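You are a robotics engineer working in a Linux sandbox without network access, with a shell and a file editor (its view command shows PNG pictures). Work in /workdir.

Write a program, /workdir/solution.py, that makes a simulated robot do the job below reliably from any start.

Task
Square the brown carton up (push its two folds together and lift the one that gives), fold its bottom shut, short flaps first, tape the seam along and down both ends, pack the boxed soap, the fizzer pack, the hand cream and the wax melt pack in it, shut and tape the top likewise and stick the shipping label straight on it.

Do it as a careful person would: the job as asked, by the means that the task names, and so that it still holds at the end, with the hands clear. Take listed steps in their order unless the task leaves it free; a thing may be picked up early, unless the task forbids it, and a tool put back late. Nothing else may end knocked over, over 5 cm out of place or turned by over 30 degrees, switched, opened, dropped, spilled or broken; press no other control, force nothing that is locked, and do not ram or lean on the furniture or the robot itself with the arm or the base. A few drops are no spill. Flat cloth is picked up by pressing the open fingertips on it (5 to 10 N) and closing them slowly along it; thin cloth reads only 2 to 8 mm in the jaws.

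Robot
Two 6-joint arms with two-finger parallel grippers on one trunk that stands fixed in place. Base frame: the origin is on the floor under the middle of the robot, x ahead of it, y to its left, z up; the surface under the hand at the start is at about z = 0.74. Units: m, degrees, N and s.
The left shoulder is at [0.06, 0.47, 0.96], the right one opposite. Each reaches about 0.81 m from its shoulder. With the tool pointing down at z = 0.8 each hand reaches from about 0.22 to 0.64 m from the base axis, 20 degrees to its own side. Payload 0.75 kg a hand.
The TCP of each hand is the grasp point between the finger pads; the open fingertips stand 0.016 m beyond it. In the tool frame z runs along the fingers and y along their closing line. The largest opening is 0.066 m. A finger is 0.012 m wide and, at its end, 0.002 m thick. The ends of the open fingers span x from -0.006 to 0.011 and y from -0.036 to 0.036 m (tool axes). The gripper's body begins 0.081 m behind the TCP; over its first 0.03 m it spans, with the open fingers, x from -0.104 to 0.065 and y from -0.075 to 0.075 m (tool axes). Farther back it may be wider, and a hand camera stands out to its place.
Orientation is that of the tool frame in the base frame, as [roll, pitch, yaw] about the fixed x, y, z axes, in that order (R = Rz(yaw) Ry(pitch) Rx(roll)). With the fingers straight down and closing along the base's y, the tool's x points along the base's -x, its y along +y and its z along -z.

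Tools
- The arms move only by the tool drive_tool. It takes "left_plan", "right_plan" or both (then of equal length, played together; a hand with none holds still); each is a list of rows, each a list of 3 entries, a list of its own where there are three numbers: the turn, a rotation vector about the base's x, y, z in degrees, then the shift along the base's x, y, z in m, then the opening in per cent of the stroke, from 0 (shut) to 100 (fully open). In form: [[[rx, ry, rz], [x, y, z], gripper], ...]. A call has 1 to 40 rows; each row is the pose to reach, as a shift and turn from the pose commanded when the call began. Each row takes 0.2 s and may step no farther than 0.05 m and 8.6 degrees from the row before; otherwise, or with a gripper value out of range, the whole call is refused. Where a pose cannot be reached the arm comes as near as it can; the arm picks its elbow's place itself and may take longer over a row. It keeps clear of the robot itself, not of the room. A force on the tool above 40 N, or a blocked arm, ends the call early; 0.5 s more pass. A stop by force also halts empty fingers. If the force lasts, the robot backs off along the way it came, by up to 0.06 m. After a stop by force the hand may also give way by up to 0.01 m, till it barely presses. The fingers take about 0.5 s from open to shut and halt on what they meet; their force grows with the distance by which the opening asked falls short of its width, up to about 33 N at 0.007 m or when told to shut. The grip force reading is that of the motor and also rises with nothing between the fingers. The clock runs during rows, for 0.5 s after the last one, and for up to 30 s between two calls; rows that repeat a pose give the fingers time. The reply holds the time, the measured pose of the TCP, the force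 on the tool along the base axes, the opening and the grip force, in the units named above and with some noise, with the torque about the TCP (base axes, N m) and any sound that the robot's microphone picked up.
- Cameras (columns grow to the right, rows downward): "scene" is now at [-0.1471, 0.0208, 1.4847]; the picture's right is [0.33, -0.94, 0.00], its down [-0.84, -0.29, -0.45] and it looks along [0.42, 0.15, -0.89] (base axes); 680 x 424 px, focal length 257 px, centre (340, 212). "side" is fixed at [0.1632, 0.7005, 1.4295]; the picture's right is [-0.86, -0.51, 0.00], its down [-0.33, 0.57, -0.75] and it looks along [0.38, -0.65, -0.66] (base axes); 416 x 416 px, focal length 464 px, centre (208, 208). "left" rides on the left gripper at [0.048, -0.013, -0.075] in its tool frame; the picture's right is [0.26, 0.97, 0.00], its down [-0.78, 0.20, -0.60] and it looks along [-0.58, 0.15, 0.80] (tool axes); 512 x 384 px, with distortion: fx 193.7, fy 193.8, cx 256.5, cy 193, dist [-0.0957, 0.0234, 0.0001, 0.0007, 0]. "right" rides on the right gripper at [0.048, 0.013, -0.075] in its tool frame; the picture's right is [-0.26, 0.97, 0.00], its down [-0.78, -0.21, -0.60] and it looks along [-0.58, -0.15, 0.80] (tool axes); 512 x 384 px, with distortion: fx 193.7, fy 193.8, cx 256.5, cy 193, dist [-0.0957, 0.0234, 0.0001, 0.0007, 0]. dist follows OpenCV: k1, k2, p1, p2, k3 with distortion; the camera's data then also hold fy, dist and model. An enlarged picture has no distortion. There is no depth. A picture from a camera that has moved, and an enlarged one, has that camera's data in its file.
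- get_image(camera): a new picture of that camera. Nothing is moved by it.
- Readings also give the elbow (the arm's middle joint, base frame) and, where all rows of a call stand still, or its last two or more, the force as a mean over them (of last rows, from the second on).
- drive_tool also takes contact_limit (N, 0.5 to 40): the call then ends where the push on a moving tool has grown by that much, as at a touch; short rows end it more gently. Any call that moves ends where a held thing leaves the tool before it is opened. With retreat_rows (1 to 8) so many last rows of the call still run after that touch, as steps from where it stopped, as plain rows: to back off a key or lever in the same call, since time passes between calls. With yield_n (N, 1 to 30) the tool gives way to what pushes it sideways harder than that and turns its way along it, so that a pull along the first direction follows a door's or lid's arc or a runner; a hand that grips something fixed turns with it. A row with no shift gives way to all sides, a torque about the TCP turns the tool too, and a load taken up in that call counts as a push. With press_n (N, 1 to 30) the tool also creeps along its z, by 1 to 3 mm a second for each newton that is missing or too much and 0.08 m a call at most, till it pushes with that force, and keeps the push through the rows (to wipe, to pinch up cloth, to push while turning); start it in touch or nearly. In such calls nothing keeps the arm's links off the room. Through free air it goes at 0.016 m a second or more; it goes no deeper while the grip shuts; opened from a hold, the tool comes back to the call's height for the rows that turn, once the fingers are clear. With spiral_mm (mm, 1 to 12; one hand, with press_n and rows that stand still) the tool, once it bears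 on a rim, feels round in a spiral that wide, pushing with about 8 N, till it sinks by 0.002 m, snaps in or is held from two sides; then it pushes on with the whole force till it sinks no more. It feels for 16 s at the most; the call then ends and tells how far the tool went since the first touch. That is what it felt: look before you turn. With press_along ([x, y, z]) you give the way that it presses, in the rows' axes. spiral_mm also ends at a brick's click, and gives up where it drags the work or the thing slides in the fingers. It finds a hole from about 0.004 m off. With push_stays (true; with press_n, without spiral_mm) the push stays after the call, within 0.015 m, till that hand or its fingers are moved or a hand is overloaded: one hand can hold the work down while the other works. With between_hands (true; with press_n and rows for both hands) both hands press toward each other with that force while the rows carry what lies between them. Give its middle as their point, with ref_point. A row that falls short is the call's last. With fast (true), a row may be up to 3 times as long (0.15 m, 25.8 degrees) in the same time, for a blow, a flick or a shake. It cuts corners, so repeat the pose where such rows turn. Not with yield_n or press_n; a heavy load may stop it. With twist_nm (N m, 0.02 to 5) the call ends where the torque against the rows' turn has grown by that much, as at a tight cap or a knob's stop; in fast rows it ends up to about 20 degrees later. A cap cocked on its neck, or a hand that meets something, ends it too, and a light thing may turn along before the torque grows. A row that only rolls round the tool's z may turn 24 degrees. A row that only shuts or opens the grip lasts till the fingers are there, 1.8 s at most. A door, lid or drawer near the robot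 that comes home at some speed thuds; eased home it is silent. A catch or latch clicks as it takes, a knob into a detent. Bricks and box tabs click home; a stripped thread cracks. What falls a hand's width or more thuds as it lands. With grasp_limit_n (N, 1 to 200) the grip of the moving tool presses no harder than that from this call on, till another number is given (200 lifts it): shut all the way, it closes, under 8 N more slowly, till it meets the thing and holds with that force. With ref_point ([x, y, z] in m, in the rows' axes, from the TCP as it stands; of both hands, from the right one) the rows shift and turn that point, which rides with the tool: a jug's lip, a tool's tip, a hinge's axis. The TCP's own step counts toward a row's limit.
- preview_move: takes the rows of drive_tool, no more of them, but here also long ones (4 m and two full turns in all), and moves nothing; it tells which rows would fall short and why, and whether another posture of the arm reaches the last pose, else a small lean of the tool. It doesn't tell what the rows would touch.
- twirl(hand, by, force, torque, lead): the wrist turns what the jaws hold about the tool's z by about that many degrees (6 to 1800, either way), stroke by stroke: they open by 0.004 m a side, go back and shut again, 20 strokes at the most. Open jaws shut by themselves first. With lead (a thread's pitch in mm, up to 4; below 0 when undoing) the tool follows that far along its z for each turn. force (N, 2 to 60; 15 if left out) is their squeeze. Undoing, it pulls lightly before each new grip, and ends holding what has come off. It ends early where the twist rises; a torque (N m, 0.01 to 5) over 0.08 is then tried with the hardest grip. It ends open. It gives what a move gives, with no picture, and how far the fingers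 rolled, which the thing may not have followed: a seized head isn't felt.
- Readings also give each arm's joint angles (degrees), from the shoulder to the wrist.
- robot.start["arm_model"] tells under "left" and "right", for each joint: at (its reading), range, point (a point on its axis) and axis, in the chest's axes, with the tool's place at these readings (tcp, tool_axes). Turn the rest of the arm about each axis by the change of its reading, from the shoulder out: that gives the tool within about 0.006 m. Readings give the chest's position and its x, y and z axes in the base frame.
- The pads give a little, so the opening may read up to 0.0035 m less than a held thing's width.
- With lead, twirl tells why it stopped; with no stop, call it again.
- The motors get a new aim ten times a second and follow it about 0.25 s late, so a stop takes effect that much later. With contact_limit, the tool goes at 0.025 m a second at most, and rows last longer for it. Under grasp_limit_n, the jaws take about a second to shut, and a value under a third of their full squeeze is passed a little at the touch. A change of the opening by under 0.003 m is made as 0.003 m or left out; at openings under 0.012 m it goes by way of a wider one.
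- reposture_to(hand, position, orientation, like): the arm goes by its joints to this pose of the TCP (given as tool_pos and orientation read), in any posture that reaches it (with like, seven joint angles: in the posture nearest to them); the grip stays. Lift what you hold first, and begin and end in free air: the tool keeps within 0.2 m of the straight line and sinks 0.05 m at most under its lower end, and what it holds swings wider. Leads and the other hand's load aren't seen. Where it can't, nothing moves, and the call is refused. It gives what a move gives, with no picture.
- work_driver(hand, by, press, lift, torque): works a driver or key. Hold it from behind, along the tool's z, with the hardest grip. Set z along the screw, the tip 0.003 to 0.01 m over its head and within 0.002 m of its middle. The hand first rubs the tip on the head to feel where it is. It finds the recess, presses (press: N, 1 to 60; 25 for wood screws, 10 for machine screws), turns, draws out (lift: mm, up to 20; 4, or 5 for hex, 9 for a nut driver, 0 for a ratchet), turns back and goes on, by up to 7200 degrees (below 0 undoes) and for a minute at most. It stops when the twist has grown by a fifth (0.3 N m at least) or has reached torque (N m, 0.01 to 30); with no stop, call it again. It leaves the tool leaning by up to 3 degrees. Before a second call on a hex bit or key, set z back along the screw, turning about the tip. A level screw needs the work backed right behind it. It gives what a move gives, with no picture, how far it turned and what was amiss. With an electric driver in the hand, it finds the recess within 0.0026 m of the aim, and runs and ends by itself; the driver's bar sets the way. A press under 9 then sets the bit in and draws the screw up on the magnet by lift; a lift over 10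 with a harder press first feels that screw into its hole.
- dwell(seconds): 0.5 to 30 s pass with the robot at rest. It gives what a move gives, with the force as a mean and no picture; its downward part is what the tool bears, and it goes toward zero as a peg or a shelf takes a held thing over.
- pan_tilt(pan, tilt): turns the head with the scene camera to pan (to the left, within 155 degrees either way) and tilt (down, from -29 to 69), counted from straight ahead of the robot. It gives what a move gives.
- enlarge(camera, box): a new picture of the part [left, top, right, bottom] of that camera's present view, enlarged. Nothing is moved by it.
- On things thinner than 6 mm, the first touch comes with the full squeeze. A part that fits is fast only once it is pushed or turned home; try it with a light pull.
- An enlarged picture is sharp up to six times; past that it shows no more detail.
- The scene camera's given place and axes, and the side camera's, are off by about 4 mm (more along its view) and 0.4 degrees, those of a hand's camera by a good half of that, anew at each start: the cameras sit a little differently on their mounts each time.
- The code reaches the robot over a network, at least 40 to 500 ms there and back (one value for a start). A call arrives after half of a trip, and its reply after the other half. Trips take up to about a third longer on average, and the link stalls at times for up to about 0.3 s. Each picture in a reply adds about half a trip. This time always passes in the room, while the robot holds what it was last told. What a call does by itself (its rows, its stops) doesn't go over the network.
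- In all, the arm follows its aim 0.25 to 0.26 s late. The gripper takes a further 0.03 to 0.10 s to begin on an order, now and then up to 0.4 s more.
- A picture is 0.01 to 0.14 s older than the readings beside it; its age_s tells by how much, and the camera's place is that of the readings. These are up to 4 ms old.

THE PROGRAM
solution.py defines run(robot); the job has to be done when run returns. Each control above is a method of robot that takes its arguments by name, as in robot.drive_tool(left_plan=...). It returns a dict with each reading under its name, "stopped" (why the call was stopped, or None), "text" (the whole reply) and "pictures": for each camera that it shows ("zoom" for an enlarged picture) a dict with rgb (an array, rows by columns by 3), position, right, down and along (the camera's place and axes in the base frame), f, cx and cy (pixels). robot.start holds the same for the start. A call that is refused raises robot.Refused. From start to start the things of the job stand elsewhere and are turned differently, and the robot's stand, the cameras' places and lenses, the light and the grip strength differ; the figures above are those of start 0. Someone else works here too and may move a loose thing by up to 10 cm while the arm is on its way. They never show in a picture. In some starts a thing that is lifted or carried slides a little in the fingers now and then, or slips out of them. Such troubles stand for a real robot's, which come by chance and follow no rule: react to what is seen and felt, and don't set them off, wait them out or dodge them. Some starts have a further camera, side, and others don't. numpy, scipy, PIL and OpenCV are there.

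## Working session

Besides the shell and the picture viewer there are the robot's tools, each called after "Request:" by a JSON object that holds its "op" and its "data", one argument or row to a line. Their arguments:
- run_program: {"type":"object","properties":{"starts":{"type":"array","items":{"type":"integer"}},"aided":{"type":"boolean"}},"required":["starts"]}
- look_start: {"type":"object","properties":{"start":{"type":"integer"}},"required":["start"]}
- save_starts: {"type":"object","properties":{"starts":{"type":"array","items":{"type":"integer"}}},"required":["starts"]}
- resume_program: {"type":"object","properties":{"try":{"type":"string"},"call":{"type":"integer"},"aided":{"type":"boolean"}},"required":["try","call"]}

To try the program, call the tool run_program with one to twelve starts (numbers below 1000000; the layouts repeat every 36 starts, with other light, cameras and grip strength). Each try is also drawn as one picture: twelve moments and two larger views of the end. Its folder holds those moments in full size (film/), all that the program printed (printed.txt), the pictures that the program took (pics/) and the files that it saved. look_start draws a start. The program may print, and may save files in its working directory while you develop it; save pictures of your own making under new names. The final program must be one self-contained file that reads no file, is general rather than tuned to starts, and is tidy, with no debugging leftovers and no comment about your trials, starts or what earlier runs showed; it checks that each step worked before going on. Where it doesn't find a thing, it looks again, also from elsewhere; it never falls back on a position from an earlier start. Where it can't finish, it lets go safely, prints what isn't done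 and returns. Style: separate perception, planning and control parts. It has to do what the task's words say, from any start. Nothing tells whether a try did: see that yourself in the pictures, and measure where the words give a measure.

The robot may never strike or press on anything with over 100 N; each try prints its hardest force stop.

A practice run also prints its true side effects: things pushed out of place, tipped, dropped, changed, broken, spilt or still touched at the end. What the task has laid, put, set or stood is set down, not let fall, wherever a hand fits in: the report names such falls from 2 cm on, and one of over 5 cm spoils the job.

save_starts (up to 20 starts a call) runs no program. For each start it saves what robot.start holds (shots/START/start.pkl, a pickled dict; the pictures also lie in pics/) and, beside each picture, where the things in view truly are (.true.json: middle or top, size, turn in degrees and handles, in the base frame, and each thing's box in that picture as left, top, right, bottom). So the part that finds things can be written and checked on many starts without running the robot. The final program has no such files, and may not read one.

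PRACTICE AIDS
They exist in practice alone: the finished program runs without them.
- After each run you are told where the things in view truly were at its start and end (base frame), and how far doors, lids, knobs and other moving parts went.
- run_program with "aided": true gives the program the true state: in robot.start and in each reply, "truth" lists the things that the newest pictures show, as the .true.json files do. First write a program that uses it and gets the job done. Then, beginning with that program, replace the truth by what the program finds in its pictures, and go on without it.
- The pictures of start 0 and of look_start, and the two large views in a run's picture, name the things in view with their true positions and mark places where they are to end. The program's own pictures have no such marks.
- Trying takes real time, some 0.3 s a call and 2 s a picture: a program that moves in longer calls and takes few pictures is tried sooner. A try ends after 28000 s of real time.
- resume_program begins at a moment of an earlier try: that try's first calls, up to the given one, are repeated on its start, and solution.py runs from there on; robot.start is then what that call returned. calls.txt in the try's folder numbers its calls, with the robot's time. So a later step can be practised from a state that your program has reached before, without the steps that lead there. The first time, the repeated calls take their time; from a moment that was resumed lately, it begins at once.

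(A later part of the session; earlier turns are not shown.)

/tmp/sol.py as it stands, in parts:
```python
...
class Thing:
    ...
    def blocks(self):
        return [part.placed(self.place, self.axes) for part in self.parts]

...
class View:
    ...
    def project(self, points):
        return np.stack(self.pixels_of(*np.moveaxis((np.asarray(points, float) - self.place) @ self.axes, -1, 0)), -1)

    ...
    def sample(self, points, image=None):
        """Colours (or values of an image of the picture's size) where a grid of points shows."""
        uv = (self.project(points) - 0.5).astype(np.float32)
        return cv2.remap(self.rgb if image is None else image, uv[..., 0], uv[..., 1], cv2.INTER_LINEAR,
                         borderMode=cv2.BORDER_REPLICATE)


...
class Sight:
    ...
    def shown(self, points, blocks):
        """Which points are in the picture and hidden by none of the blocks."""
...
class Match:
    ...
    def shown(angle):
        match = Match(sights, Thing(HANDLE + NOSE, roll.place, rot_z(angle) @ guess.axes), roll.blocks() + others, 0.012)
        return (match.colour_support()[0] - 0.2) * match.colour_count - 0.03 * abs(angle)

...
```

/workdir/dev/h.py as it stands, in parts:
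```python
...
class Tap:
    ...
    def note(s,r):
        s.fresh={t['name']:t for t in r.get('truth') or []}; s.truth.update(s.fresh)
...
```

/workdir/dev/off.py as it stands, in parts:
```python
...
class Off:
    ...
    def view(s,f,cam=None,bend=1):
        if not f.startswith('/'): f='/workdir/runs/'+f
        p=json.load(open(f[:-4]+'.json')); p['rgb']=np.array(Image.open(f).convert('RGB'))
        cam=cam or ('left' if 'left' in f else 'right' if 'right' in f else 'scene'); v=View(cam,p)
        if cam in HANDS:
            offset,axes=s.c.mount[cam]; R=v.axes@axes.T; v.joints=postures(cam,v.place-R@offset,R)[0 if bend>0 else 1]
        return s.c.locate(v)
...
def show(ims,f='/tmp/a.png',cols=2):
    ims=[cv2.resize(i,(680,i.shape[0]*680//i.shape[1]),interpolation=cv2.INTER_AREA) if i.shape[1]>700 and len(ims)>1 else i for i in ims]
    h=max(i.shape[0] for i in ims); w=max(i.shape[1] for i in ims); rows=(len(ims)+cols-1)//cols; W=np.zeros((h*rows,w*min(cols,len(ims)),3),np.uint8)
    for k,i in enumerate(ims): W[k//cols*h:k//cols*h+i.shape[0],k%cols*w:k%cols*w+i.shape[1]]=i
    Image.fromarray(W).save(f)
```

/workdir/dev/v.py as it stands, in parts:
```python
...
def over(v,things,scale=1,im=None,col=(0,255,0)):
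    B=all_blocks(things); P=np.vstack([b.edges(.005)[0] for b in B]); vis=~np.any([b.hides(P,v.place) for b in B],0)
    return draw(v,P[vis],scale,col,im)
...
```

Request:
{"op": "run_program", "data": {
  "starts": [13,18,20,21,22,52,42,47],
  "aided": true
}}

```text
start 13: the program ran to its end; ended at 1587 s after 513 calls; force stops 0; side effects: none; picture: runs/103_start13/film.png
truly, at the start (base frame, m): brown carton middle [0.337, 0.182, 0.742], turned -85.0 degrees; boxed soap middle [0.487, 0.388, 0.763], turned -15.0 degrees; brown carton inside top [0.293, 0.177, 0.818], turned -85.0 degrees; fizzer pack middle [0.587, 0.36, 0.767], turned -15.0 degrees; hand cream middle [0.511, 0.466, 0.764], turned -15.0 degrees; wax melt pack middle [0.611, 0.437, 0.761], turned -15.0 degrees; shipping label middle [0.413, -0.158, 0.815], turned -103.0 degrees; brown carton back bottom flap middle [0.262, 0.024, 0.751], turned to 0.0 degrees (shut 90.0, open 0.0); brown carton back wall middle [0.351, 0.032, 0.751], turned to 178.0 degrees (shut 90.0, open 0.0); brown carton back top flap middle [0.439, 0.041, 0.751], turned to 0.0 degrees (shut 90.0, open 0.0); brown carton front bottom flap middle [0.248, 0.173, 0.742], turned to 0.0 degrees (shut 90.0, open 0.0); brown carton left bottom flap middle [0.249, 0.209, 0.748], turned to 0.0 degrees (shut 90.0, open 0.0); brown carton left wall middle [0.334, 0.217, 0.748], turned to 2.0 degrees (shut 90.0, open 0.0); label feeder middle [0.439, -0.164, 0.777], turned -103.0 degrees; brown carton front top flap middle [0.425, 0.19, 0.742], turned to 0.0 degrees (shut 90.0, open 0.0); brown carton left top flap middle [0.418, 0.225, 0.748], turned to 0.0 degrees (shut 90.0, open 0.0)
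truly, at the end (base frame, m): brown carton middle [0.387, 0.052, 0.792], turned -133.0 degrees; boxed soap middle [0.324, 0.047, 0.762], turned -135.0 degrees; brown carton inside top [0.331, 0.104, 0.748], turned -133.0 degrees; fizzer pack middle [0.301, 0.122, 0.765], turned -133.0 degrees; hand cream middle [0.395, 0.111, 0.763], turned -126.0 degrees; wax melt pack middle [0.352, 0.177, 0.76], turned 48.0 degrees; shipping label middle [0.381, 0.103, 0.845], turned -42.0 degrees; pink rosette middle [0.488, 0.574, 0.786], turned -90.0 degrees; hat box price card middle [0.562, 0.57, 0.783], turned -90.0 degrees; greeting card pick middle [0.628, 0.572, 0.805], turned -90.0 degrees; green foam riser middle [0.568, 0.677, 0.777], turned -90.0 degrees; trimmings board middle [0.598, 0.635, 0.759], turned -90.0 degrees; order board middle [0.548, 0.413, 0.744], turned -15.0 degrees
truly, parts that move: brown carton back bottom flap turns from 90 (shut) to 0 (open) degrees: 0 at the start, -7.3 to 90.3 on the way, 90 at the end; brown carton back wall turns from 90 (shut) to 0 (open) degrees: 178 at the start, 45 to 178 on the way, 88.4 at the end; brown carton back top flap turns from 90 (shut) to 0 (open) degrees: 0 at the start, -97.5 to 90.3 on the way, 90.2 at the end; brown carton front bottom flap turns from 90 (shut) to 0 (open) degrees: 0 at the start, 0 to 90.3 on the way, 90 at the end; brown carton left bottom flap turns from 90 (shut) to 0 (open) degrees: 0 at the start, 0 to 146.3 on the way, 89.7 at the end; brown carton left wall turns from 90 (shut) to 0 (open) degrees: 2 at the start, 2 to 135 on the way, 91.6 at the end; brown carton front top flap turns from 90 (shut) to 0 (open) degrees: 0 at the start, -110 to 90.3 on the way, 90.3 at the end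; brown carton left top flap turns from 90 (shut) to 0 (open) degrees: 0 at the start, -2.5 to 141.4 on the way, 90.1 at the end
done 513

start 18: the program ran to its end; ended at 1534 s after 503 calls; force stops 0; side effects: none; picture: runs/103_start18/film.png
truly, at the start (base frame, m): brown carton middle [0.353, 0.065, 0.742], turned -90.0 degrees; boxed soap middle [0.647, 0.138, 0.763], turned 80.0 degrees; brown carton inside top [0.308, 0.065, 0.818], turned -90.0 degrees; fizzer pack middle [0.665, 0.24, 0.767], turned 80.0 degrees; hand cream middle [0.567, 0.154, 0.764], turned 80.0 degrees; wax melt pack middle [0.587, 0.257, 0.761], turned 80.0 degrees; shipping label middle [0.333, -0.275, 0.815], turned -90.0 degrees; pink rosette middle [0.487, 0.474, 0.786], turned -90.0 degrees; hat box price card middle [0.561, 0.47, 0.783], turned -90.0 degrees; greeting card pick middle [0.628, 0.472, 0.805], turned -90.0 degrees; order board middle [0.617, 0.196, 0.744], turned 80.0 degrees; red soap rose middle [0.699, 0.467, 0.789], turned -90.0 degrees; brown carton left top flap middle [0.438, 0.1, 0.748], turned to 0.0 degrees (shut 90.0, open 0.0); brown carton back bottom flap middle [0.264, -0.085, 0.751], turned to 0.0 degrees (shut 90.0, open 0.0); brown carton back wall middle [0.353, -0.085, 0.751], turned to 178.0 degrees (shut 90.0, open 0.0); brown carton right bottom flap middle [0.268, -0.12, 0.744], turned to -0.0 degrees (shut 90.0, open 0.0)
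truly, at the end (base frame, m): brown carton middle [0.396, -0.013, 0.792], turned -132.0 degrees; boxed soap middle [0.337, -0.016, 0.762], turned 49.0 degrees; brown carton inside top [0.339, 0.039, 0.748], turned -132.0 degrees; fizzer pack middle [0.302, 0.064, 0.765], turned 46.0 degrees; hand cream middle [0.4, 0.045, 0.763], turned -131.0 degrees; wax melt pack middle [0.366, 0.107, 0.76], turned -132.0 degrees; shipping label middle [0.368, 0.013, 0.845], turned -42.0 degrees; pink rosette middle [0.487, 0.474, 0.786], turned -90.0 degrees; hat box price card middle [0.561, 0.47, 0.783], turned -90.0 degrees; green foam riser middle [0.568, 0.577, 0.777], turned -90.0 degrees; greeting card pick middle [0.628, 0.472, 0.805], turned -90.0 degrees; pink hat box middle [0.586, 0.78, 0.781], turned -90.0 degrees; trimmings board middle [0.598, 0.535, 0.759], turned -90.0 degrees
truly, parts that move: brown carton left top flap turns from 90 (shut) to 0 (open) degrees: 0 at the start, 0 to 141.2 on the way, 90 at the end; brown carton back bottom flap turns from 90 (shut) to 0 (open) degrees: 0 at the start, -8.1 to 90.3 on the way, 90 at the end; brown carton back wall turns from 90 (shut) to 0 (open) degrees: 178 at the start, 45 to 178 on the way, 88.6 at the end; brown carton right bottom flap turns from 90 (shut) to 0 (open) degrees: -0 at the start, -0 to 145.6 on the way, 89.7 at the end; brown carton front top flap turns from 90 (shut) to 0 (open) degrees: 0 at the start, -110.7 to 90.3 on the way, 90.3 at the end; brown carton left wall turns from 90 (shut) to 0 (open) degrees: 2 at the start, 2 to 135 on the way, 91.4 at the end; brown carton left bottom flap turns from 90 (shut) to 0 (open) degrees: 0 at the start, 0 to 149.7 on the way, 89.7 at the end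; brown carton front bottom flap turns from 90 (shut) to 0 (open) degrees: 0 at the start, 0 to 90.3 on the way, 90 at the end
done 503

start 20: the program ran to its end; ended at 1848 s after 561 calls; force stops 0; side effects: none; picture: runs/103_start20/film.png
truly, at the start (base frame, m): brown carton middle [0.343, 0.041, 0.742], turned -80.0 degrees; boxed soap middle [0.594, 0.284, 0.763], turned -161.0 degrees; brown carton inside top [0.299, 0.033, 0.818], turned -80.0 degrees; fizzer pack middle [0.495, 0.251, 0.767], turned -161.0 degrees; hand cream middle [0.618, 0.206, 0.764], turned -161.0 degrees; wax melt pack middle [0.518, 0.174, 0.761], turned -161.0 degrees; shipping label middle [0.364, -0.313, 0.815], turned -99.0 degrees; brown carton back bottom flap middle [0.28, -0.122, 0.751], turned to 0.0 degrees (shut 90.0, open 0.0); brown carton back wall middle [0.368, -0.107, 0.751], turned to 178.0 degrees (shut 90.0, open 0.0); brown carton front bottom flap middle [0.255, 0.026, 0.742], turned to 0.0 degrees (shut 90.0, open 0.0); brown carton left bottom flap middle [0.253, 0.061, 0.748], turned to 0.0 degrees (shut 90.0, open 0.0); brown carton left wall middle [0.337, 0.076, 0.748], turned to 2.0 degrees (shut 90.0, open 0.0); brown carton back top flap middle [0.455, -0.092, 0.751], turned to 0.0 degrees (shut 90.0, open 0.0); brown carton front top flap middle [0.43, 0.056, 0.742], turned to 0.0 degrees (shut 90.0, open 0.0); brown carton left top flap middle [0.42, 0.09, 0.748], turned to 0.0 degrees (shut 90.0, open 0.0); label feeder middle [0.39, -0.318, 0.777], turned -99.0 degrees
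truly, at the end (base frame, m): brown carton middle [0.384, -0.003, 0.792], turned -136.0 degrees; boxed soap middle [0.324, 0.001, 0.762], turned 46.0 degrees; brown carton inside top [0.331, 0.053, 0.748], turned -136.0 degrees; fizzer pack middle [0.3, 0.078, 0.765], turned 44.0 degrees; hand cream middle [0.395, 0.054, 0.763], turned -136.0 degrees; wax melt pack middle [0.362, 0.121, 0.76], turned -135.0 degrees; shipping label middle [0.359, 0.026, 0.845], turned -47.0 degrees; pink rosette middle [0.487, 0.424, 0.786], turned -90.0 degrees; green foam riser middle [0.568, 0.527, 0.777], turned -90.0 degrees; hat box price card middle [0.562, 0.42, 0.783], turned -90.0 degrees; greeting card pick middle [0.628, 0.422, 0.805], turned -90.0 degrees; pink hat box middle [0.586, 0.73, 0.781], turned -90.0 degrees; label feeder middle [0.39, -0.318, 0.777], turned -99.0 degrees; pink soap rose middle [0.499, 0.908, 0.789], turned -90.0 degrees
truly, parts that move: brown carton back bottom flap turns from 90 (shut) to 0 (open) degrees: 0 at the start, -6.8 to 90.3 on the way, 90 at the end; brown carton back wall turns from 90 (shut) to 0 (open) degrees: 178 at the start, 45 to 178 on the way, 88.4 at the end; brown carton front bottom flap turns from 90 (shut) to 0 (open) degrees: 0 at the start, 0 to 90.3 on the way, 90 at the end; brown carton left bottom flap turns from 90 (shut) to 0 (open) degrees: 0 at the start, 0 to 148.7 on the way, 89.7 at the end; brown carton left wall turns from 90 (shut) to 0 (open) degrees: 2 at the start, 2 to 135 on the way, 91.6 at the end; brown carton back top flap turns from 90 (shut) to 0 (open) degrees: 0 at the start, -97.5 to 90.3 on the way, 90.2 at the end; brown carton front top flap turns from 90 (shut) to 0 (open) degrees: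 0 at the start, -113 to 90.4 on the way, 90.3 at the end; brown carton left top flap turns from 90 (shut) to 0 (open) degrees: 0 at the start, -0.3 to 141.7 on the way, 90 at the end
Trying to tape the top: the tape does not cover the seam and both ends.
done 561

start 21: the program ran to its end; ended at 1594 s after 532 calls; force stops 0; side effects: none; picture: runs/103_start21/film.png
truly, at the start (base frame, m): brown carton middle [0.34, 0.203, 0.742], turned -76.0 degrees; boxed soap middle [0.551, 0.343, 0.763], turned -13.0 degrees; brown carton inside top [0.296, 0.192, 0.818], turned -76.0 degrees; fizzer pack middle [0.652, 0.319, 0.767], turned -13.0 degrees; hand cream middle [0.572, 0.423, 0.764], turned -13.0 degrees; wax melt pack middle [0.673, 0.397, 0.761], turned -13.0 degrees; shipping label middle [0.355, -0.187, 0.815], turned -90.0 degrees; brown carton back bottom flap middle [0.289, 0.036, 0.751], turned to 0.0 degrees (shut 90.0, open 0.0); brown carton back wall middle [0.375, 0.057, 0.751], turned to 178.0 degrees (shut 90.0, open 0.0); brown carton front bottom flap middle [0.253, 0.182, 0.742], turned to 0.0 degrees (shut 90.0, open 0.0); brown carton left bottom flap middle [0.249, 0.217, 0.748], turned to 0.0 degrees (shut 90.0, open 0.0); brown carton back top flap middle [0.462, 0.079, 0.751], turned to 0.0 degrees (shut 90.0, open 0.0); brown carton left wall middle [0.331, 0.237, 0.748], turned to 2.0 degrees (shut 90.0, open 0.0); label feeder middle [0.381, -0.187, 0.777], turned -90.0 degrees; brown carton front top flap middle [0.426, 0.224, 0.742], turned to 0.0 degrees (shut 90.0, open 0.0); pink rosette middle [0.538, 0.574, 0.786], turned -90.0 degrees
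truly, at the end (base frame, m): brown carton middle [0.395, 0.03, 0.792], turned -129.0 degrees; boxed soap middle [0.329, 0.025, 0.762], turned -130.0 degrees; brown carton inside top [0.336, 0.079, 0.748], turned -129.0 degrees; fizzer pack middle [0.303, 0.097, 0.765], turned -128.0 degrees; hand cream middle [0.393, 0.094, 0.763], turned -136.0 degrees; wax melt pack middle [0.361, 0.149, 0.76], turned 50.0 degrees; shipping label middle [0.374, 0.067, 0.845], turned -39.0 degrees; pink rosette middle [0.538, 0.574, 0.786], turned -90.0 degrees; hat box price card middle [0.612, 0.57, 0.783], turned -90.0 degrees; greeting card pick middle [0.678, 0.572, 0.805], turned -90.0 degrees; green foam riser middle [0.618, 0.677, 0.777], turned -90.0 degrees
truly, parts that move: brown carton back bottom flap turns from 90 (shut) to 0 (open) degrees: 0 at the start, -7.1 to 90.3 on the way, 90 at the end; brown carton back wall turns from 90 (shut) to 0 (open) degrees: 178 at the start, 45 to 178 on the way, 88.4 at the end; brown carton front bottom flap turns from 90 (shut) to 0 (open) degrees: 0 at the start, 0 to 90.3 on the way, 90 at the end; brown carton left bottom flap turns from 90 (shut) to 0 (open) degrees: 0 at the start, 0 to 147.8 on the way, 89.7 at the end; brown carton back top flap turns from 90 (shut) to 0 (open) degrees: 0 at the start, -97.4 to 90.3 on the way, 90.2 at the end; brown carton left wall turns from 90 (shut) to 0 (open) degrees: 2 at the start, 2 to 135 on the way, 91.6 at the end; brown carton front top flap turns from 90 (shut) to 0 (open) degrees: 0 at the start, -107.5 to 90.3 on the way, 90.3 at the end; brown carton left top flap turns from 90 (shut) to 0 (open) degrees: 0 at the start, -1.1 to 141.4 on the way, 90 at the end
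done 532

start 22: the program ran to its end; ended at 1576 s after 499 calls; force stops 0; side effects: none; picture: runs/103_start22/film.png
truly, at the start (base frame, m): brown carton middle [0.299, -0.011, 0.742], turned -82.0 degrees; boxed soap middle [0.381, 0.242, 0.763], turned -31.0 degrees; brown carton inside top [0.255, -0.017, 0.818], turned -82.0 degrees; fizzer pack middle [0.47, 0.188, 0.767], turned -31.0 degrees; hand cream middle [0.425, 0.311, 0.764], turned -31.0 degrees; wax melt pack middle [0.514, 0.254, 0.761], turned -31.0 degrees; shipping label middle [0.328, -0.334, 0.815], turned -90.0 degrees; brown carton back wall middle [0.32, -0.159, 0.751], turned to 178.0 degrees (shut 90.0, open 0.0); order board middle [0.446, 0.249, 0.744], turned -31.0 degrees; brown carton back top flap middle [0.407, -0.147, 0.751], turned to 0.0 degrees (shut 90.0, open 0.0); pink rosette middle [0.438, 0.424, 0.786], turned -90.0 degrees; brown carton front top flap middle [0.387, 0.001, 0.742], turned to 0.0 degrees (shut 90.0, open 0.0); brown carton left wall middle [0.294, 0.024, 0.748], turned to 2.0 degrees (shut 90.0, open 0.0); brown carton left top flap middle [0.378, 0.036, 0.748], turned to 0.0 degrees (shut 90.0, open 0.0); brown carton back bottom flap middle [0.232, -0.172, 0.751], turned to 0.0 degrees (shut 90.0, open 0.0); hat box price card middle [0.512, 0.42, 0.783], turned -90.0 degrees
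truly, at the end (base frame, m): brown carton middle [0.389, -0.011, 0.792], turned -133.0 degrees; boxed soap middle [0.321, -0.009, 0.762], turned -131.0 degrees; brown carton inside top [0.333, 0.041, 0.748], turned -133.0 degrees; fizzer pack middle [0.297, 0.062, 0.765], turned -132.0 degrees; hand cream middle [0.404, 0.049, 0.763], turned -127.0 degrees; wax melt pack middle [0.355, 0.112, 0.76], turned 48.0 degrees; shipping label middle [0.361, 0.017, 0.845], turned -43.0 degrees; pink rosette middle [0.438, 0.424, 0.786], turned -90.0 degrees; green foam riser middle [0.518, 0.527, 0.777], turned -90.0 degrees; greeting card pick middle [0.578, 0.422, 0.805], turned -90.0 degrees; hat box price card middle [0.512, 0.42, 0.783], turned -90.0 degrees; pink hat box middle [0.536, 0.73, 0.781], turned -90.0 degrees; pink soap rose middle [0.651, 0.552, 0.789], turned -90.0 degrees; label feeder middle [0.354, -0.334, 0.777], turned -90.0 degrees; trimmings board middle [0.548, 0.485, 0.759], turned -90.0 degrees; pink soap rose middle [0.651, 0.485, 0.789], turned -90.0 degrees
truly, parts that move: brown carton back wall turns from 90 (shut) to 0 (open) degrees: 178 at the start, 45 to 178 on the way, 88.5 at the end; brown carton back top flap turns from 90 (shut) to 0 (open) degrees: 0 at the start, -97.3 to 90.3 on the way, 90.2 at the end; brown carton front top flap turns from 90 (shut) to 0 (open) degrees: 0 at the start, -110.5 to 90.3 on the way, 90.3 at the end; brown carton left wall turns from 90 (shut) to 0 (open) degrees: 2 at the start, 2 to 135 on the way, 91.5 at the end; brown carton left top flap turns from 90 (shut) to 0 (open) degrees: 0 at the start, 0 to 141.4 on the way, 90 at the end; brown carton back bottom flap turns from 90 (shut) to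 0 (open) degrees: 0 at the start, -7.5 to 90.4 on the way, 90 at the end; brown carton left bottom flap turns from 90 (shut) to 0 (open) degrees: 0 at the start, 0 to 149.9 on the way, 89.7 at the end; brown carton front bottom flap turns from 90 (shut) to 0 (open) degrees: 0 at the start, 0 to 90.4 on the way, 90 at the end
done 499

start 52: the program ran to its end; ended at 1582 s after 520 calls; force stops 0; side effects: none; picture: runs/103_start52/film.png
truly, at the start (base frame, m): brown carton middle [0.353, 0.015, 0.742], turned -90.0 degrees; boxed soap middle [0.492, 0.245, 0.763], turned -17.0 degrees; brown carton inside top [0.308, 0.015, 0.818], turned -90.0 degrees; fizzer pack middle [0.592, 0.214, 0.767], turned -17.0 degrees; hand cream middle [0.519, 0.323, 0.764], turned -17.0 degrees; wax melt pack middle [0.618, 0.29, 0.761], turned -17.0 degrees; shipping label middle [0.333, -0.325, 0.815], turned -90.0 degrees; pink rosette middle [0.488, 0.424, 0.786], turned -90.0 degrees; brown carton back wall middle [0.353, -0.135, 0.751], turned to 178.0 degrees (shut 90.0, open 0.0); brown carton back bottom flap middle [0.264, -0.135, 0.751], turned to 0.0 degrees (shut 90.0, open 0.0); brown carton back top flap middle [0.442, -0.135, 0.751], turned to 0.0 degrees (shut 90.0, open 0.0); hat box price card middle [0.562, 0.42, 0.783], turned -90.0 degrees; brown carton front bottom flap middle [0.264, 0.015, 0.742], turned to 0.0 degrees (shut 90.0, open 0.0); brown carton left wall middle [0.353, 0.05, 0.748], turned to 2.0 degrees (shut 90.0, open 0.0); greeting card pick middle [0.628, 0.422, 0.805], turned -90.0 degrees; brown carton left bottom flap middle [0.268, 0.05, 0.748], turned to 0.0 degrees (shut 90.0, open 0.0)
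truly, at the end (base frame, m): brown carton middle [0.381, -0.02, 0.792], turned -135.0 degrees; boxed soap middle [0.318, -0.019, 0.762], turned -134.0 degrees; fizzer pack middle [0.294, 0.056, 0.765], turned -136.0 degrees; hand cream middle [0.396, 0.041, 0.763], turned -119.0 degrees; wax melt pack middle [0.352, 0.105, 0.76], turned 46.0 degrees; shipping label middle [0.352, 0.007, 0.845], turned -45.0 degrees; pink rosette middle [0.488, 0.424, 0.786], turned -90.0 degrees; green foam riser middle [0.568, 0.527, 0.777], turned -90.0 degrees; hat box price card middle [0.562, 0.42, 0.783], turned -90.0 degrees; label feeder middle [0.359, -0.325, 0.777], turned -90.0 degrees; greeting card pick middle [0.628, 0.422, 0.805], turned -90.0 degrees; pink hat box middle [0.586, 0.73, 0.781], turned -90.0 degrees; pink soap rose middle [0.5, 0.908, 0.789], turned -90.0 degrees
truly, parts that move: brown carton back wall turns from 90 (shut) to 0 (open) degrees: 178 at the start, 45 to 178 on the way, 88.4 at the end; brown carton back bottom flap turns from 90 (shut) to 0 (open) degrees: 0 at the start, -7.5 to 90.3 on the way, 90 at the end; brown carton back top flap turns from 90 (shut) to 0 (open) degrees: 0 at the start, -97.3 to 90.3 on the way, 90.3 at the end; brown carton front bottom flap turns from 90 (shut) to 0 (open) degrees: 0 at the start, -0.4 to 90.3 on the way, 90 at the end; brown carton left wall turns from 90 (shut) to 0 (open) degrees: 2 at the start, 2 to 135 on the way, 91.6 at the end; brown carton left bottom flap turns from 90 (shut) to 0 (open) degrees: 0 at the start, 0 to 149.9 on the way, 89.7 at the end; brown carton left top flap turns from 90 (shut) to 0 (open) degrees: 0 at the start, 0 to 141.2 on the way, 90 at the end; brown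 carton front top flap turns from 90 (shut) to 0 (open) degrees: 0 at the start, -110.1 to 90.3 on the way, 90.3 at the end
done 520

start 42: the program ran to its end; ended at 1522 s after 529 calls; force stops 0; side effects: none; picture: runs/103_start42/film.png
truly, at the start (base frame, m): brown carton middle [0.403, 0.115, 0.742], turned -90.0 degrees; boxed soap middle [0.429, 0.302, 0.763], turned -7.0 degrees; brown carton inside top [0.358, 0.115, 0.818], turned -90.0 degrees; fizzer pack middle [0.532, 0.29, 0.767], turned -7.0 degrees; hand cream middle [0.44, 0.384, 0.764], turned -7.0 degrees; wax melt pack middle [0.544, 0.369, 0.761], turned -7.0 degrees; shipping label middle [0.383, -0.225, 0.815], turned -90.0 degrees; brown carton back bottom flap middle [0.314, -0.035, 0.751], turned to 0.0 degrees (shut 90.0, open 0.0); brown carton back wall middle [0.403, -0.035, 0.751], turned to 178.0 degrees (shut 90.0, open 0.0); brown carton back top flap middle [0.492, -0.035, 0.751], turned to 0.0 degrees (shut 90.0, open 0.0); brown carton front bottom flap middle [0.314, 0.115, 0.742], turned to 0.0 degrees (shut 90.0, open 0.0); brown carton left bottom flap middle [0.318, 0.15, 0.748], turned to 0.0 degrees (shut 90.0, open 0.0); brown carton left wall middle [0.403, 0.15, 0.748], turned to 2.0 degrees (shut 90.0, open 0.0); label feeder middle [0.409, -0.225, 0.777], turned -90.0 degrees; brown carton front top flap middle [0.492, 0.115, 0.742], turned to 0.0 degrees (shut 90.0, open 0.0); brown carton left top flap middle [0.488, 0.15, 0.748], turned to 0.0 degrees (shut 90.0, open 0.0)
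truly, at the end (base frame, m): brown carton middle [0.431, -0.023, 0.792], turned -133.0 degrees; boxed soap middle [0.363, -0.024, 0.762], turned 45.0 degrees; brown carton inside top [0.374, 0.029, 0.748], turned -133.0 degrees; fizzer pack middle [0.342, 0.052, 0.765], turned -130.0 degrees; hand cream middle [0.442, 0.038, 0.763], turned -116.0 degrees; wax melt pack middle [0.398, 0.102, 0.76], turned 51.0 degrees; shipping label middle [0.434, 0.037, 0.845], turned -43.0 degrees; pink rosette middle [0.538, 0.524, 0.786], turned -90.0 degrees; hat box price card middle [0.612, 0.52, 0.783], turned -90.0 degrees; greeting card pick middle [0.678, 0.522, 0.805], turned -90.0 degrees; green foam riser middle [0.618, 0.627, 0.777], turned -90.0 degrees
truly, parts that move: brown carton back bottom flap turns from 90 (shut) to 0 (open) degrees: 0 at the start, -7.6 to 90.4 on the way, 90 at the end; brown carton back wall turns from 90 (shut) to 0 (open) degrees: 178 at the start, 45 to 178 on the way, 88.4 at the end; brown carton back top flap turns from 90 (shut) to 0 (open) degrees: 0 at the start, -112.8 to 90.3 on the way, 90.3 at the end; brown carton front bottom flap turns from 90 (shut) to 0 (open) degrees: 0 at the start, 0 to 90.4 on the way, 90 at the end; brown carton left bottom flap turns from 90 (shut) to 0 (open) degrees: 0 at the start, 0 to 149.4 on the way, 89.7 at the end; brown carton left wall turns from 90 (shut) to 0 (open) degrees: 2 at the start, 2 to 135 on the way, 91.6 at the end; brown carton front top flap turns from 90 (shut) to 0 (open) degrees: 0 at the start, -111.3 to 90.3 on the way, 90.3 at the end; brown carton left top flap turns from 90 (shut) to 0 (open) degrees: 0 at the start, 0 to 141.6 on the way, 90 at the end
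Trying to pack the four things: a move ended early: stopped in row 7 (left hand): the held thing left the tool; the commanded pose is now the measured one.
done 529

start 47: the program ran to its end; ended at 1536 s after 548 calls; force stops 0; side effects: none; picture: runs/103_start47/film.png
truly, at the start (base frame, m): brown carton middle [0.413, 0.078, 0.742], turned -84.0 degrees; boxed soap middle [0.683, 0.194, 0.763], turned 121.0 degrees; brown carton inside top [0.369, 0.074, 0.818], turned -84.0 degrees; fizzer pack middle [0.63, 0.283, 0.767], turned 121.0 degrees; hand cream middle [0.612, 0.154, 0.764], turned 121.0 degrees; wax melt pack middle [0.56, 0.245, 0.761], turned 121.0 degrees; shipping label middle [0.361, -0.267, 0.815], turned -103.0 degrees; pink rosette middle [0.538, 0.474, 0.786], turned -90.0 degrees; brown carton left top flap middle [0.494, 0.121, 0.748], turned to 0.0 degrees (shut 90.0, open 0.0); brown carton left wall middle [0.41, 0.113, 0.748], turned to 2.0 degrees (shut 90.0, open 0.0); hat box price card middle [0.612, 0.47, 0.783], turned -90.0 degrees; order board middle [0.622, 0.218, 0.744], turned 121.0 degrees; brown carton back bottom flap middle [0.339, -0.08, 0.751], turned to 0.0 degrees (shut 90.0, open 0.0); greeting card pick middle [0.678, 0.472, 0.805], turned -90.0 degrees; brown carton front top flap middle [0.501, 0.087, 0.742], turned to 0.0 degrees (shut 90.0, open 0.0); brown carton left bottom flap middle [0.325, 0.105, 0.748], turned to 0.0 degrees (shut 90.0, open 0.0)
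truly, at the end (base frame, m): brown carton middle [0.386, 0.0, 0.792], turned -134.0 degrees; boxed soap middle [0.319, -0.001, 0.762], turned 47.0 degrees; brown carton inside top [0.33, 0.053, 0.748], turned -134.0 degrees; fizzer pack middle [0.296, 0.078, 0.765], turned 47.0 degrees; hand cream middle [0.392, 0.062, 0.763], turned -133.0 degrees; wax melt pack middle [0.36, 0.121, 0.76], turned -135.0 degrees; shipping label middle [0.353, 0.027, 0.845], turned -44.0 degrees; pink rosette middle [0.538, 0.474, 0.786], turned -90.0 degrees; hat box price card middle [0.612, 0.47, 0.783], turned -90.0 degrees; green foam riser middle [0.618, 0.577, 0.777], turned -90.0 degrees; greeting card pick middle [0.678, 0.472, 0.805], turned -90.0 degrees
truly, parts that move: brown carton left top flap turns from 90 (shut) to 0 (open) degrees: 0 at the start, 0 to 141.5 on the way, 90 at the end; brown carton left wall turns from 90 (shut) to 0 (open) degrees: 2 at the start, 2 to 135 on the way, 91.6 at the end; brown carton back bottom flap turns from 90 (shut) to 0 (open) degrees: 0 at the start, -5.2 to 90.3 on the way, 90 at the end; brown carton front top flap turns from 90 (shut) to 0 (open) degrees: 0 at the start, -106.1 to 90.3 on the way, 90.3 at the end; brown carton left bottom flap turns from 90 (shut) to 0 (open) degrees: 0 at the start, 0 to 145.7 on the way, 89.7 at the end; brown carton front bottom flap turns from 90 (shut) to 0 (open) degrees: 0 at the start, 0 to 90.3 on the way, 90 at the end; brown carton back wall turns from 90 (shut) to 0 (open) degrees: 178 at the start, 45 to 178 on the way, 88.4 at the end; brown carton back top flap turns from 90 (shut) to 0 (open) degrees: 0 at the start, -97.4 to 90.3 on the way, 90.2 at the end
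Trying to pack the four things: the boxed soap does not stay in its place.
done 548
```

```bash
cd /workdir; dev/p <<'E'
note("run 103 (8 aided: 13,18,20,21,22,52,42,47) ALL ran through; 20 retaped top once, 42 pack slip, 47 soap 'does not stay'")
E
for s in 13 18 20 21 22 52 42 47; do echo $s $(stat -c %y runs/103_start$s/sg/$(ls -tr runs/103_start$s/sg | head -1) | cut -c12-19) $(stat -c %y runs/103_start$s/sg/$(ls -t runs/103_start$s/sg | head -1) | cut -c12-19) $(grep -h "\] tape " runs/103_start$s/dev.log | tr '\n' ' ') $(grep -h "\] label (" runs/103_start$s/dev.log); done; dev/l 103_start20 395 500 | grep -v "^\[[0-9]*\] *plan" | cut -c1-150 | head -60
```

```text
13 22:12:51 22:44:23 [217] tape [1. 1. 1.] [469] tape [1. 1. 1.] [513] label (array([-0.776, 0.375, 0. ]), 0.8875970148870707)
18 22:12:37 22:43:24 [205] tape [1. 1. 1.] [451] tape [1. 1. 1.] [503] label (array([-0.379, -0.774, 0. ]), 0.35503880595482684)
20 22:12:26 22:47:34 [219] tape [1. 1. 0.857] [498] tape [1. 1. 0.571] [508] tape [1. 1. 0.643] [561] label (array([-2.19 , -1.107, 0. ]), -0.5325582089322367)
21 22:12:17 22:43:29 [219] tape [1. 1. 1.] [472] tape [1. 1. 1.] [532] label (array([-1.518, 1.341, 0. ]), 0.0)
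22 22:12:51 22:44:26 [211] tape [1. 1. 1.] [450] tape [1. 1. 1.] [499] label (array([0.375, 0.776, 0. ]), -0.35503880595483395)
52 22:12:51 22:44:18 [221] tape [1. 1. 1.] [473] tape [1. 1. 1.] [520] label (array([-1.977, 1.306, 0. ]), 0.0)
42 22:12:01 22:43:10 [216] tape [0.964 1. 1. ] [482] tape [1. 1. 1.] [529] label (array([-2.52 , -0.688, 0. ]), -0.5325582089322296)
47 22:12:04 22:43:26 [212] tape [1. 1. 1.] [495] tape [1. 1. 1.] [548] label (array([-4.244, 3.131, 0. ]), -0.35503880595482684)
[396] packed off [-7.077 -0.914 0. ] at [-10.077 41.847 -26.25 ]
[406] track carton 0 (0.335,0.054,0.793 y47.6) sh93 fl[0, 0, -58, -60] | true [0.385, -0.002, 0.792] y-133.0 t90 babf=90 batf=-56 frbf=90 frtf=-65 lew
[408] packed off [-3.564 -2.77 0. ] at [ -6.564 39.076 -26.25 ]
[408] == 9 fold the top shut
[411] track carton 0 (0.335,0.054,0.793 y47.7) sh93 fl[0, 0, -58, -60] | true [0.385, -0.002, 0.792] y-133.0 t90 batf=-56 frtf=-65 lebf=90 lew=92 ribf
[421] seek carton (0.334,0.054,0.793 y46.0) sh90 fl[85, 84, -58, -58] | true [0.385, -0.002, 0.792] y-133.0 t90 batf=-56 frtf=-65 lebf=90 letf=86 lew=
[424] track carton 0 (0.334,0.054,0.793 y46.0) sh90 fl[85, 84, -58, -58] | true [0.385, -0.002, 0.792] y-133.0 t90 batf=-56 frtf=-65 lebf=90 letf=86 l
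[434] seek carton (0.334,0.053,0.793 y45.4) sh90 fl[85, 84, -58, -58] | true [0.386, -0.003, 0.792] y-133.0 t90 batf=-56 frtf=-65 lebf=90 letf=86 lew=
[437] track carton 5 (0.334,0.051,0.793 y46.8) sh90 fl[85, 84, -58, -58] | true [0.386, -0.003, 0.792] y-133.0 t90 babf=90 batf=-56 frbf=90 frtf=-65 l
[443] lag [([ 0.002, -0.002, 0. ]), ([ 0.009, -0.005, 0.003])]
[444] lag [([ 0.005, -0.003, -0.002]), ([ 0.002, -0.001, -0.002])]
[447] seek carton (0.335,0.054,0.793 y44.2) sh90 fl[90, 90, 50, 45] | true [0.382, -0.005, 0.792] y-136.0 t90 babf=90 batf=50 frbf=90 frtf=44 lebf=90 
[447] == 10 tape the top
[450] track gun 0 (0.637,-0.040,0.769 y-58.6) | true 
[456] track gun 1 (0.637,-0.040,0.769 y-58.3) | true [ 0.63 -0.044 0.769] y-60.0 t0
[458] gun width 0.022 tilt 40
[462] hold gun 11
[462] tcp in gun [-81.511 -26.5 -0.995] swivel 53.95131985589019
[465] track carton 0 (0.335,0.054,0.793 y44.2) sh90 fl[90, 90, 50, 45] | true [0.382, -0.005, 0.792] y-136.0 t90 babf=90 batf=50 frtf=44 lebf=90 letf=
[468] seek carton (0.336,0.054,0.793 y44.2) sh90 fl[90, 90, 90, 90] | true [0.382, -0.005, 0.792] y-136.0 t90 babf=90 batf=90 frbf=90 frtf=90 lebf=90 
[469] roller [-145. -1. -45.] F [-0.1 1.4 -2.1]
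[471] hold gun 1
[471] tcp in gun [-81.35 -26.5 -2.132] swivel 54.0435616603042
[472] drive_tool ['heard: rip, snap, rip, rip']
[472] roller [-110. -5. -7.] F [-5. -4.5 -6.6]
[473] roller [-76. -17. 18.] F [-0.3 -0.7 -4.6]
[474] roller [-79. -3. 15.] F [-0.5 -5.3 7.9]
[475] roller [-64. -1. 15.] F [-0.8 -5.1 7.2]
[479] roller [86. 2. 4.] F [-4.3 -0.5 2.8]
[480] seek carton (0.336,0.054,0.793 y44.2) sh90 fl[90, 90, 90, 90] | true [0.383, -0.005, 0.792] y-136.0 t90 batf=90 frbf=90 frtf=90 letf=90 lew=92 r
[483] roller [140. 1. 5.] F [-6.8 -0.6 -3.6]
[484] roller [116. 4. -7.] F [ 3.7 5.4 -4. ]
[485] drive_tool ['heard: rip, snap, rip']
[485] roller [116. 3. -45.] F [ 5.7 6.8 -2.4]
[486] drive_tool ['heard: snap']
[486] roller [115. -2. -45.] F [11.4 4.4 -4.4]
[487] roller [182. -0. 60.] F [-6.7 0.9 -5.9]
[498] tape [1. 1. 0.571]
[498] TROUBLE Traceback (most recent call last):
```

```bash
cd /workdir; grep -n "TROUBLE" runs/103_start47/dev.log | head -2; dev/l 103_start47 250 400 | grep -i "soap" | cut -c1-170 | head -30
```

```text
235:[349] TROUBLE Traceback (most recent call last):
[327] plan take the boxed soap 7 
[333] seek boxed soap (0.698,0.185,0.763 y29.5) | true [0.683 0.194 0.763] y121.0 t0
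[333] track boxed soap 200 (0.698,0.185,0.763 y29.5) | true [0.683 0.194 0.763] y121.0 t0
[333] plan take the boxed soap 3 
[339] seek boxed soap (0.680,0.190,0.763 y-60.3) | true [0.683 0.194 0.763] y121.0 t0
[339] track boxed soap 199 (0.680,0.190,0.763 y-60.3) | true [0.683 0.194 0.763] y121.0 t0
[339] plan take the boxed soap 7 
[343] seek boxed soap (0.698,0.185,0.763 y30.3) | true [0.683 0.194 0.763] y121.0 t0
[343] track boxed soap 198 (0.698,0.185,0.763 y30.3) | true [0.683 0.194 0.763] y121.0 t0
[343] plan take the boxed soap 3 
[349] seek boxed soap (0.680,0.191,0.763 y-60.3) | true [0.683 0.194 0.763] y121.0 t0
[349] track boxed soap 198 (0.680,0.191,0.763 y-60.3) | true [0.683 0.194 0.763] y121.0 t0
[356] plan take the boxed soap 7 
[362] seek boxed soap (0.677,0.190,0.763 y-56.8) | true [0.683 0.194 0.763] y121.0 t0
[362] track boxed soap 10 (0.677,0.190,0.763 y-56.8) | true [0.683 0.194 0.763] y121.0 t0
[362] plan take the boxed soap 8 
[367] plan put the boxed soap in 6 
[370] hold boxed soap 7
[371] plan put the boxed soap in 7 
```

```bash
cd /workdir; ls runs/103_start20/sg | sort -n | awk '$1+0>=490 && $1+0<=510' | tr '\n' ' '; grep -E "^\[(33[0-9]|36[0-2])\]  *fit" runs/103_start47/dev.log | cut -c1-120; dev/p <<'E'
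import os
ims=[]
for run,lo,hi in (('103_start20',494,498),('103_start20',215,219)):
  for n in range(lo,hi+1):
    if os.path.exists(f'runs/{run}/sg/{n}.pkl'):
        s=sg(run,n)
        if s.view.camera=='left':
            c=s.things['carton']; p=s.view.project(c.at(np.array([[.1135,0,.03]])))[0].astype(int)
            top=LONG_HINGE+CARD/2+.001
            im=s.view.rgb.copy()
            for d in (0.008,0.034,0.05):
                for y in (-.035,.035):
                    q=s.view.project(c.at(np.array([[.1145,y,top-d]])))[0]; cv2.circle(im,tuple(q.astype(int)),1,(255,0,0),-1)
            ims.append(cv2.resize(im[max(0,p[1]-70):p[1]+70,max(0,p[0]-90):p[0]+90],None,fx=2.5,fy=2.5))
show(ims,cols=2)
E
```

```text
497.pkl 498.pkl 505.pkl 507.pkl 508.pkl 509.pkl [332]   fit [0.6] None
[333]   fit [0.65 0.63 0.63] (0.698,0.185,0.763 y29.5)
[338]   fit [0.49] None
[339]   fit [0.91 0.63 0.33] (0.680,0.190,0.763 y-60.3)
[361]   fit [0.6] None
[362]   fit [0.66 0.64 0.61] (0.677,0.190,0.763 y-56.8)Traceback (most recent call last):
  File "<stdin>", line 9, in <module>
  File "/workdir/src/things.py", line 104, in at
    return self.place + self.axes @ point
                        ~~~~~~~~~~^~~~~~~
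ValueError: matmul: Input operand 1 has a mismatch in its core dimension 0, with gufunc signature (n?,k),(k,m?)->(n?,m?) (size 1 is different from 3)
```

View /tmp/a.png

```text
The path /tmp/a.png does not exist. Please provide a valid path.
```

```bash
cd /workdir; dev/p <<'E'
import os
ims=[]
for run,lo,hi in (('103_start20',494,498),('103_start20',215,219),('103_start22',446,450)):
  for n in range(lo,hi+1):
    if os.path.exists(f'runs/{run}/sg/{n}.pkl'):
        s=sg(run,n)
        if s.view.camera=='left':
            c=s.things['carton']; pr=lambda *v: s.view.project(c.at(np.array(v))[None])[0]; p=pr(.1135,0,.03).astype(int)
            top=LONG_HINGE+CARD/2+.001
            im=s.view.rgb.copy()
            for d in (0.008,0.034,0.05):
                for y in (-.035,.035):
                    cv2.circle(im,tuple(pr(.1145,y,top-d).astype(int)),1,(255,0,0),-1)
            ims.append(cv2.resize(im[max(0,p[1]-70):p[1]+70,max(0,p[0]-80):p[0]+80],None,fx=2,fy=2))
for n in (331,332):
    s=sg('103_start47',n); it=s.things['boxed soap']; im=over(s.view,[it]); p=s.view.project(it.place[None])[0].astype(int); w=70 if s.view.camera!='scene' else 140
    ims.append(cv2.resize(im[max(0,p[1]-w):p[1]+w,max(0,p[0]-w):p[0]+w],(320,280)))
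show(ims,cols=3)
E
```

```text
(no output)
```

View /tmp/a.png

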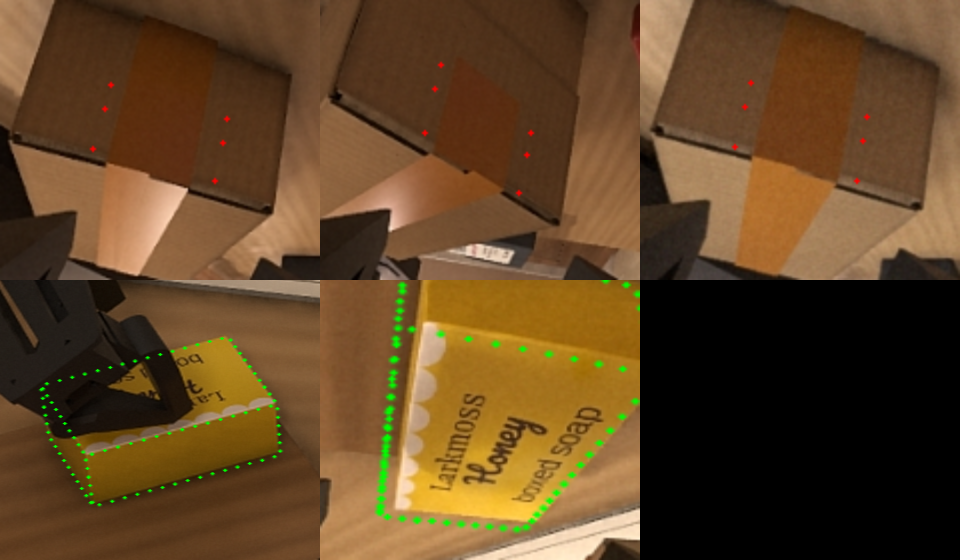

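```bash
cd /workdir; sed -n '/^class Sight/,/^class Match/p' src/fitting.py; grep -n "tape" src/fitting.py src/vision.py | head
```

```text
class Sight:
    """What a picture shows of edges and colours; screens are the blocks of the arms in front of its camera."""

    def __init__(self, view, cast, screens=()):
        self.view, self.screens, self.cache = view, list(screens), {}
        smooth = blurred(view.rgb.astype(np.float32), 0.7)
        shade = shades(smooth) - cast
        hue = shade[..., :2] @ [1, 1j]
        self.hue, self.tint, self.light = np.degrees(np.angle(hue)), np.abs(hue), shade[..., 2]
        self.clear = np.ones(smooth.shape[:2], np.float32)
        if view.camera in HANDS:
            dark = cv2.morphologyEx((view.rgb.max(2) < 60).astype(np.uint8), cv2.MORPH_OPEN, np.ones((9, 9)))
            self.clear -= cv2.dilate(dark, np.ones((7, 7)))
        gx, gy = (cv2.Scharr(np.log(smooth + 20), -1, *order, scale=1 / 32) for order in ((1, 0), (0, 1)))
        xx, yy, xy = (gx * gx).mean(2), (gy * gy).mean(2), (gx * gy).mean(2)
        self.slopes = np.dstack([xx - yy, 2 * xy]) * (self.clear / (2 * blurred(xx + yy, 2.0) + FAINT ** 2))[..., None]

    def card(self):
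        """Where a picture from the scene camera shows plain card: the bench's colour without its grain."""
        brown, scale = self.tint < 0.2, self.view.focal[0] / 0.8
        level = cv2.GaussianBlur(self.light, (0, 0), sigmaX=0.006 * scale, sigmaY=0.0025 * scale)
        grain = blurred(np.abs(cv2.Sobel(level, -1, 0, 2)), 0.004 * scale)
        return np.clip(2 - 2.9 * grain / np.median(grain[brown]), 0, 1) * brown

    def field(self, colour, blur):
        """A colour's mask, or without a colour the edges as vectors of twice their angle, blurred by some pixels."""
        sigma = 2 ** (np.round(2 * np.log2(max(blur, 0.3))) / 2)
        if (colour, sigma) not in self.cache:
            if colour is None:
                image = (blurred(self.slopes, sigma) - blurred(self.slopes, 3 * sigma + 6)) * np.hypot(1, sigma / 1.5)
            elif colour == "card":
                image = self.card() if blur == 0 else blurred(self.field("card", 0), sigma)
            else:
                direction, tolerance, least, most = COLOURS[colour]
                mask = (np.abs(wrap(self.hue - direction)) < tolerance) & (self.tint > least) & (self.tint < most)
                if colour == "white":
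                    mask &= self.light > 0.05
                image = blurred(mask * self.clear, sigma)
            self.cache[colour, sigma] = image.astype(np.float32)
        return self.cache[colour, sigma]

    def shown(self, points, blocks):
        """Which points are in the picture and hidden by none of the blocks."""
        pixels = self.view.project(points)
        shown = self.view.inside(pixels, 2)
        shown[shown] = self.clear[tuple(pixels[shown].astype(int).T[::-1])] > 0
        for block in blocks + self.screens:
            shown[shown] = ~block.hides(points[shown], self.view.place)
        return shown

    def read(self, colour, points, shifts, blur):
        """A field's values at the points, for each of the shifts; the blur is in metres."""
        own = ((points - self.view.place) @ self.view.axes).astype(np.float32)
        moves = (shifts @ self.view.axes).astype(np.float32)
        column, row = self.view.pixels_of(*(own[:, k] + moves[:, k, None] for k in range(3)))
        image = self.field(colour, blur * self.view.focal[0] / np.linalg.norm(own, axis=1).mean())
        return cv2.remap(image, column - 0.5, row - 0.5, cv2.INTER_LINEAR)


class Match:
src/fitting.py:10:    "wax melt pack": (82, 16, 0.5, 3), "red": (7, 19, 0.45, 3), "tape": (-65, 16, 0.17, 3), "white": (127, 24, 0.22, 0.56)}
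```

```bash
cd /workdir; dev/p <<'E'
import glob,re,os
def stats(s,c):
    top,end=LONG_HINGE+CARD/2+.001,LENGTH/2+CARD+.001
    down,along=top-np.linspace(.008,.034,14),np.linspace(-.105,.105,43); out=[]
    hue=s.tint*np.exp(1j*np.radians(s.hue)); f=(hue*np.exp(1j*np.radians(65))).real.astype(np.float32)
    for x,z in ((-end,down),(along,top),(end,down)):
        P=lambda ys:c.place+np.vstack([np.column_stack(np.broadcast_arrays(x,y,z)) for y in ys])@c.axes.T
        a,b=P((-.008,.008)),P((-.045,.045)); sh=s.shown(a,c.blocks())&s.shown(b,c.blocks())
        if sh.sum()<9: out.append('      -      '); continue
        va,vb=(s.view.sample(p[sh][None],np.dstack([f,f]))[0,:,0] for p in (a,b)); d=va-np.median(vb)
        out.append(f'{np.median(vb)*100:3.0f} {np.percentile(d,20)*100:3.0f} {np.median(d)*100:3.0f}  ')
    return out
for f in sorted(glob.glob('runs/10[0-3]_*/dev.log')):
    run=f.split('/')[1]
    for l in open(f):
        m=re.match(r'\[(\d+)\] tape (.*)',l)
        if m and int(run.split('start')[1]) in (20,22,42,47,52,10,4,9,14,15):
            n=int(m[1]); a,b=sg(run,n-1),sg(run,n); c=b.things['carton']; print(run[:12],n,*stats(a,c),'|',*stats(b,c),m[2][:22])
E
```

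```text
100_start10 232       -        -1 -11   5    10  51  55   |   7  40  41    -1  48  49         -       [1. 1. 1.]
100_start10 470       -        -1   1   9    10  53  55   |   8  35  37    -1  42  44         -       [1. 1. 1.]
100_start4 209       -        -1 -19  -0    10  27  35   |   3  45  46    -0  48  51         -       [1. 1. 1.]
100_start4 464       -        -1 -24 -15    15  42  46   |   2  47  50    -1  52  53         -       [1. 1. 1.]
101_start14 226       -        -0 -16   2    12  49  53   |   5  39  41    -0  42  44         -       [0.964 1.    1.   ]
101_start14 451       -        -0  42  46    13  42  45   |   6  30  32    -0  41  42         -       [1. 1. 1.]
101_start9 242       -        -1 -11  -1    12  43  45   |   5  48  50    -0  50  52         -       [1. 1. 1.]
101_start9 507       -        -1 -17 -14    14  49  53   |   2  51  52    -0  52  53         -       [1. 1. 1.]
102_start15 207       -         0 -15   9    13  31  34   |   3  45  46    -1  45  49         -       [1. 1. 1.]
102_start15 445       -        -1 -21 -11    14  49  50   |   3  41  42    -0  48  49         -       [1. 1. 1.]
103_start20 219       -        -0 -20   4    11  31  33   |   3  51  53     0  46  48         -       [1.    1.    0.857]
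103_start20 498       -        -1 -20 -13    14  23  29   |   2  51  53     0  47  49         -       [1.    1.    0.571]
103_start20 508       -        -1 -19 -13    15  23  28   |   1  52  54    -0  46  48         -       [1.    1.    0.643]
103_start22 211       -        -1   1  29     9  34  36   |   6  38  39    -0  47  47         -       [1. 1. 1.]
103_start22 450       -        -1  48  50    11  39  41   |   8  28  29    -0  45  46         -       [1. 1. 1.]
103_start42 216       -        -1 -16   2    10  44  47   |   9  39  40    -0  46  48         -       [0.964 1.    1.   ]
103_start42 482       -        -0  -3   7    12  59  61   |   9  41  42     0  47  48         -       [1. 1. 1.]
103_start47 212       -        -0  -2  13    12  35  41   |   5  43  44    -0  47  50         -       [1. 1. 1.]
103_start47 495       -        -1 -18  -7     9  46  48   |   4  48  49    -0  49  51         -       [1. 1. 1.]
103_start52 221       -        -0 -11  11    10  46  49   |   7  37  39     0  46  48         -       [1. 1. 1.]
103_start52 473       -        -1   5  15    12  55  58   |   9  33  35     0  43  44         -       [1. 1. 1.]
```

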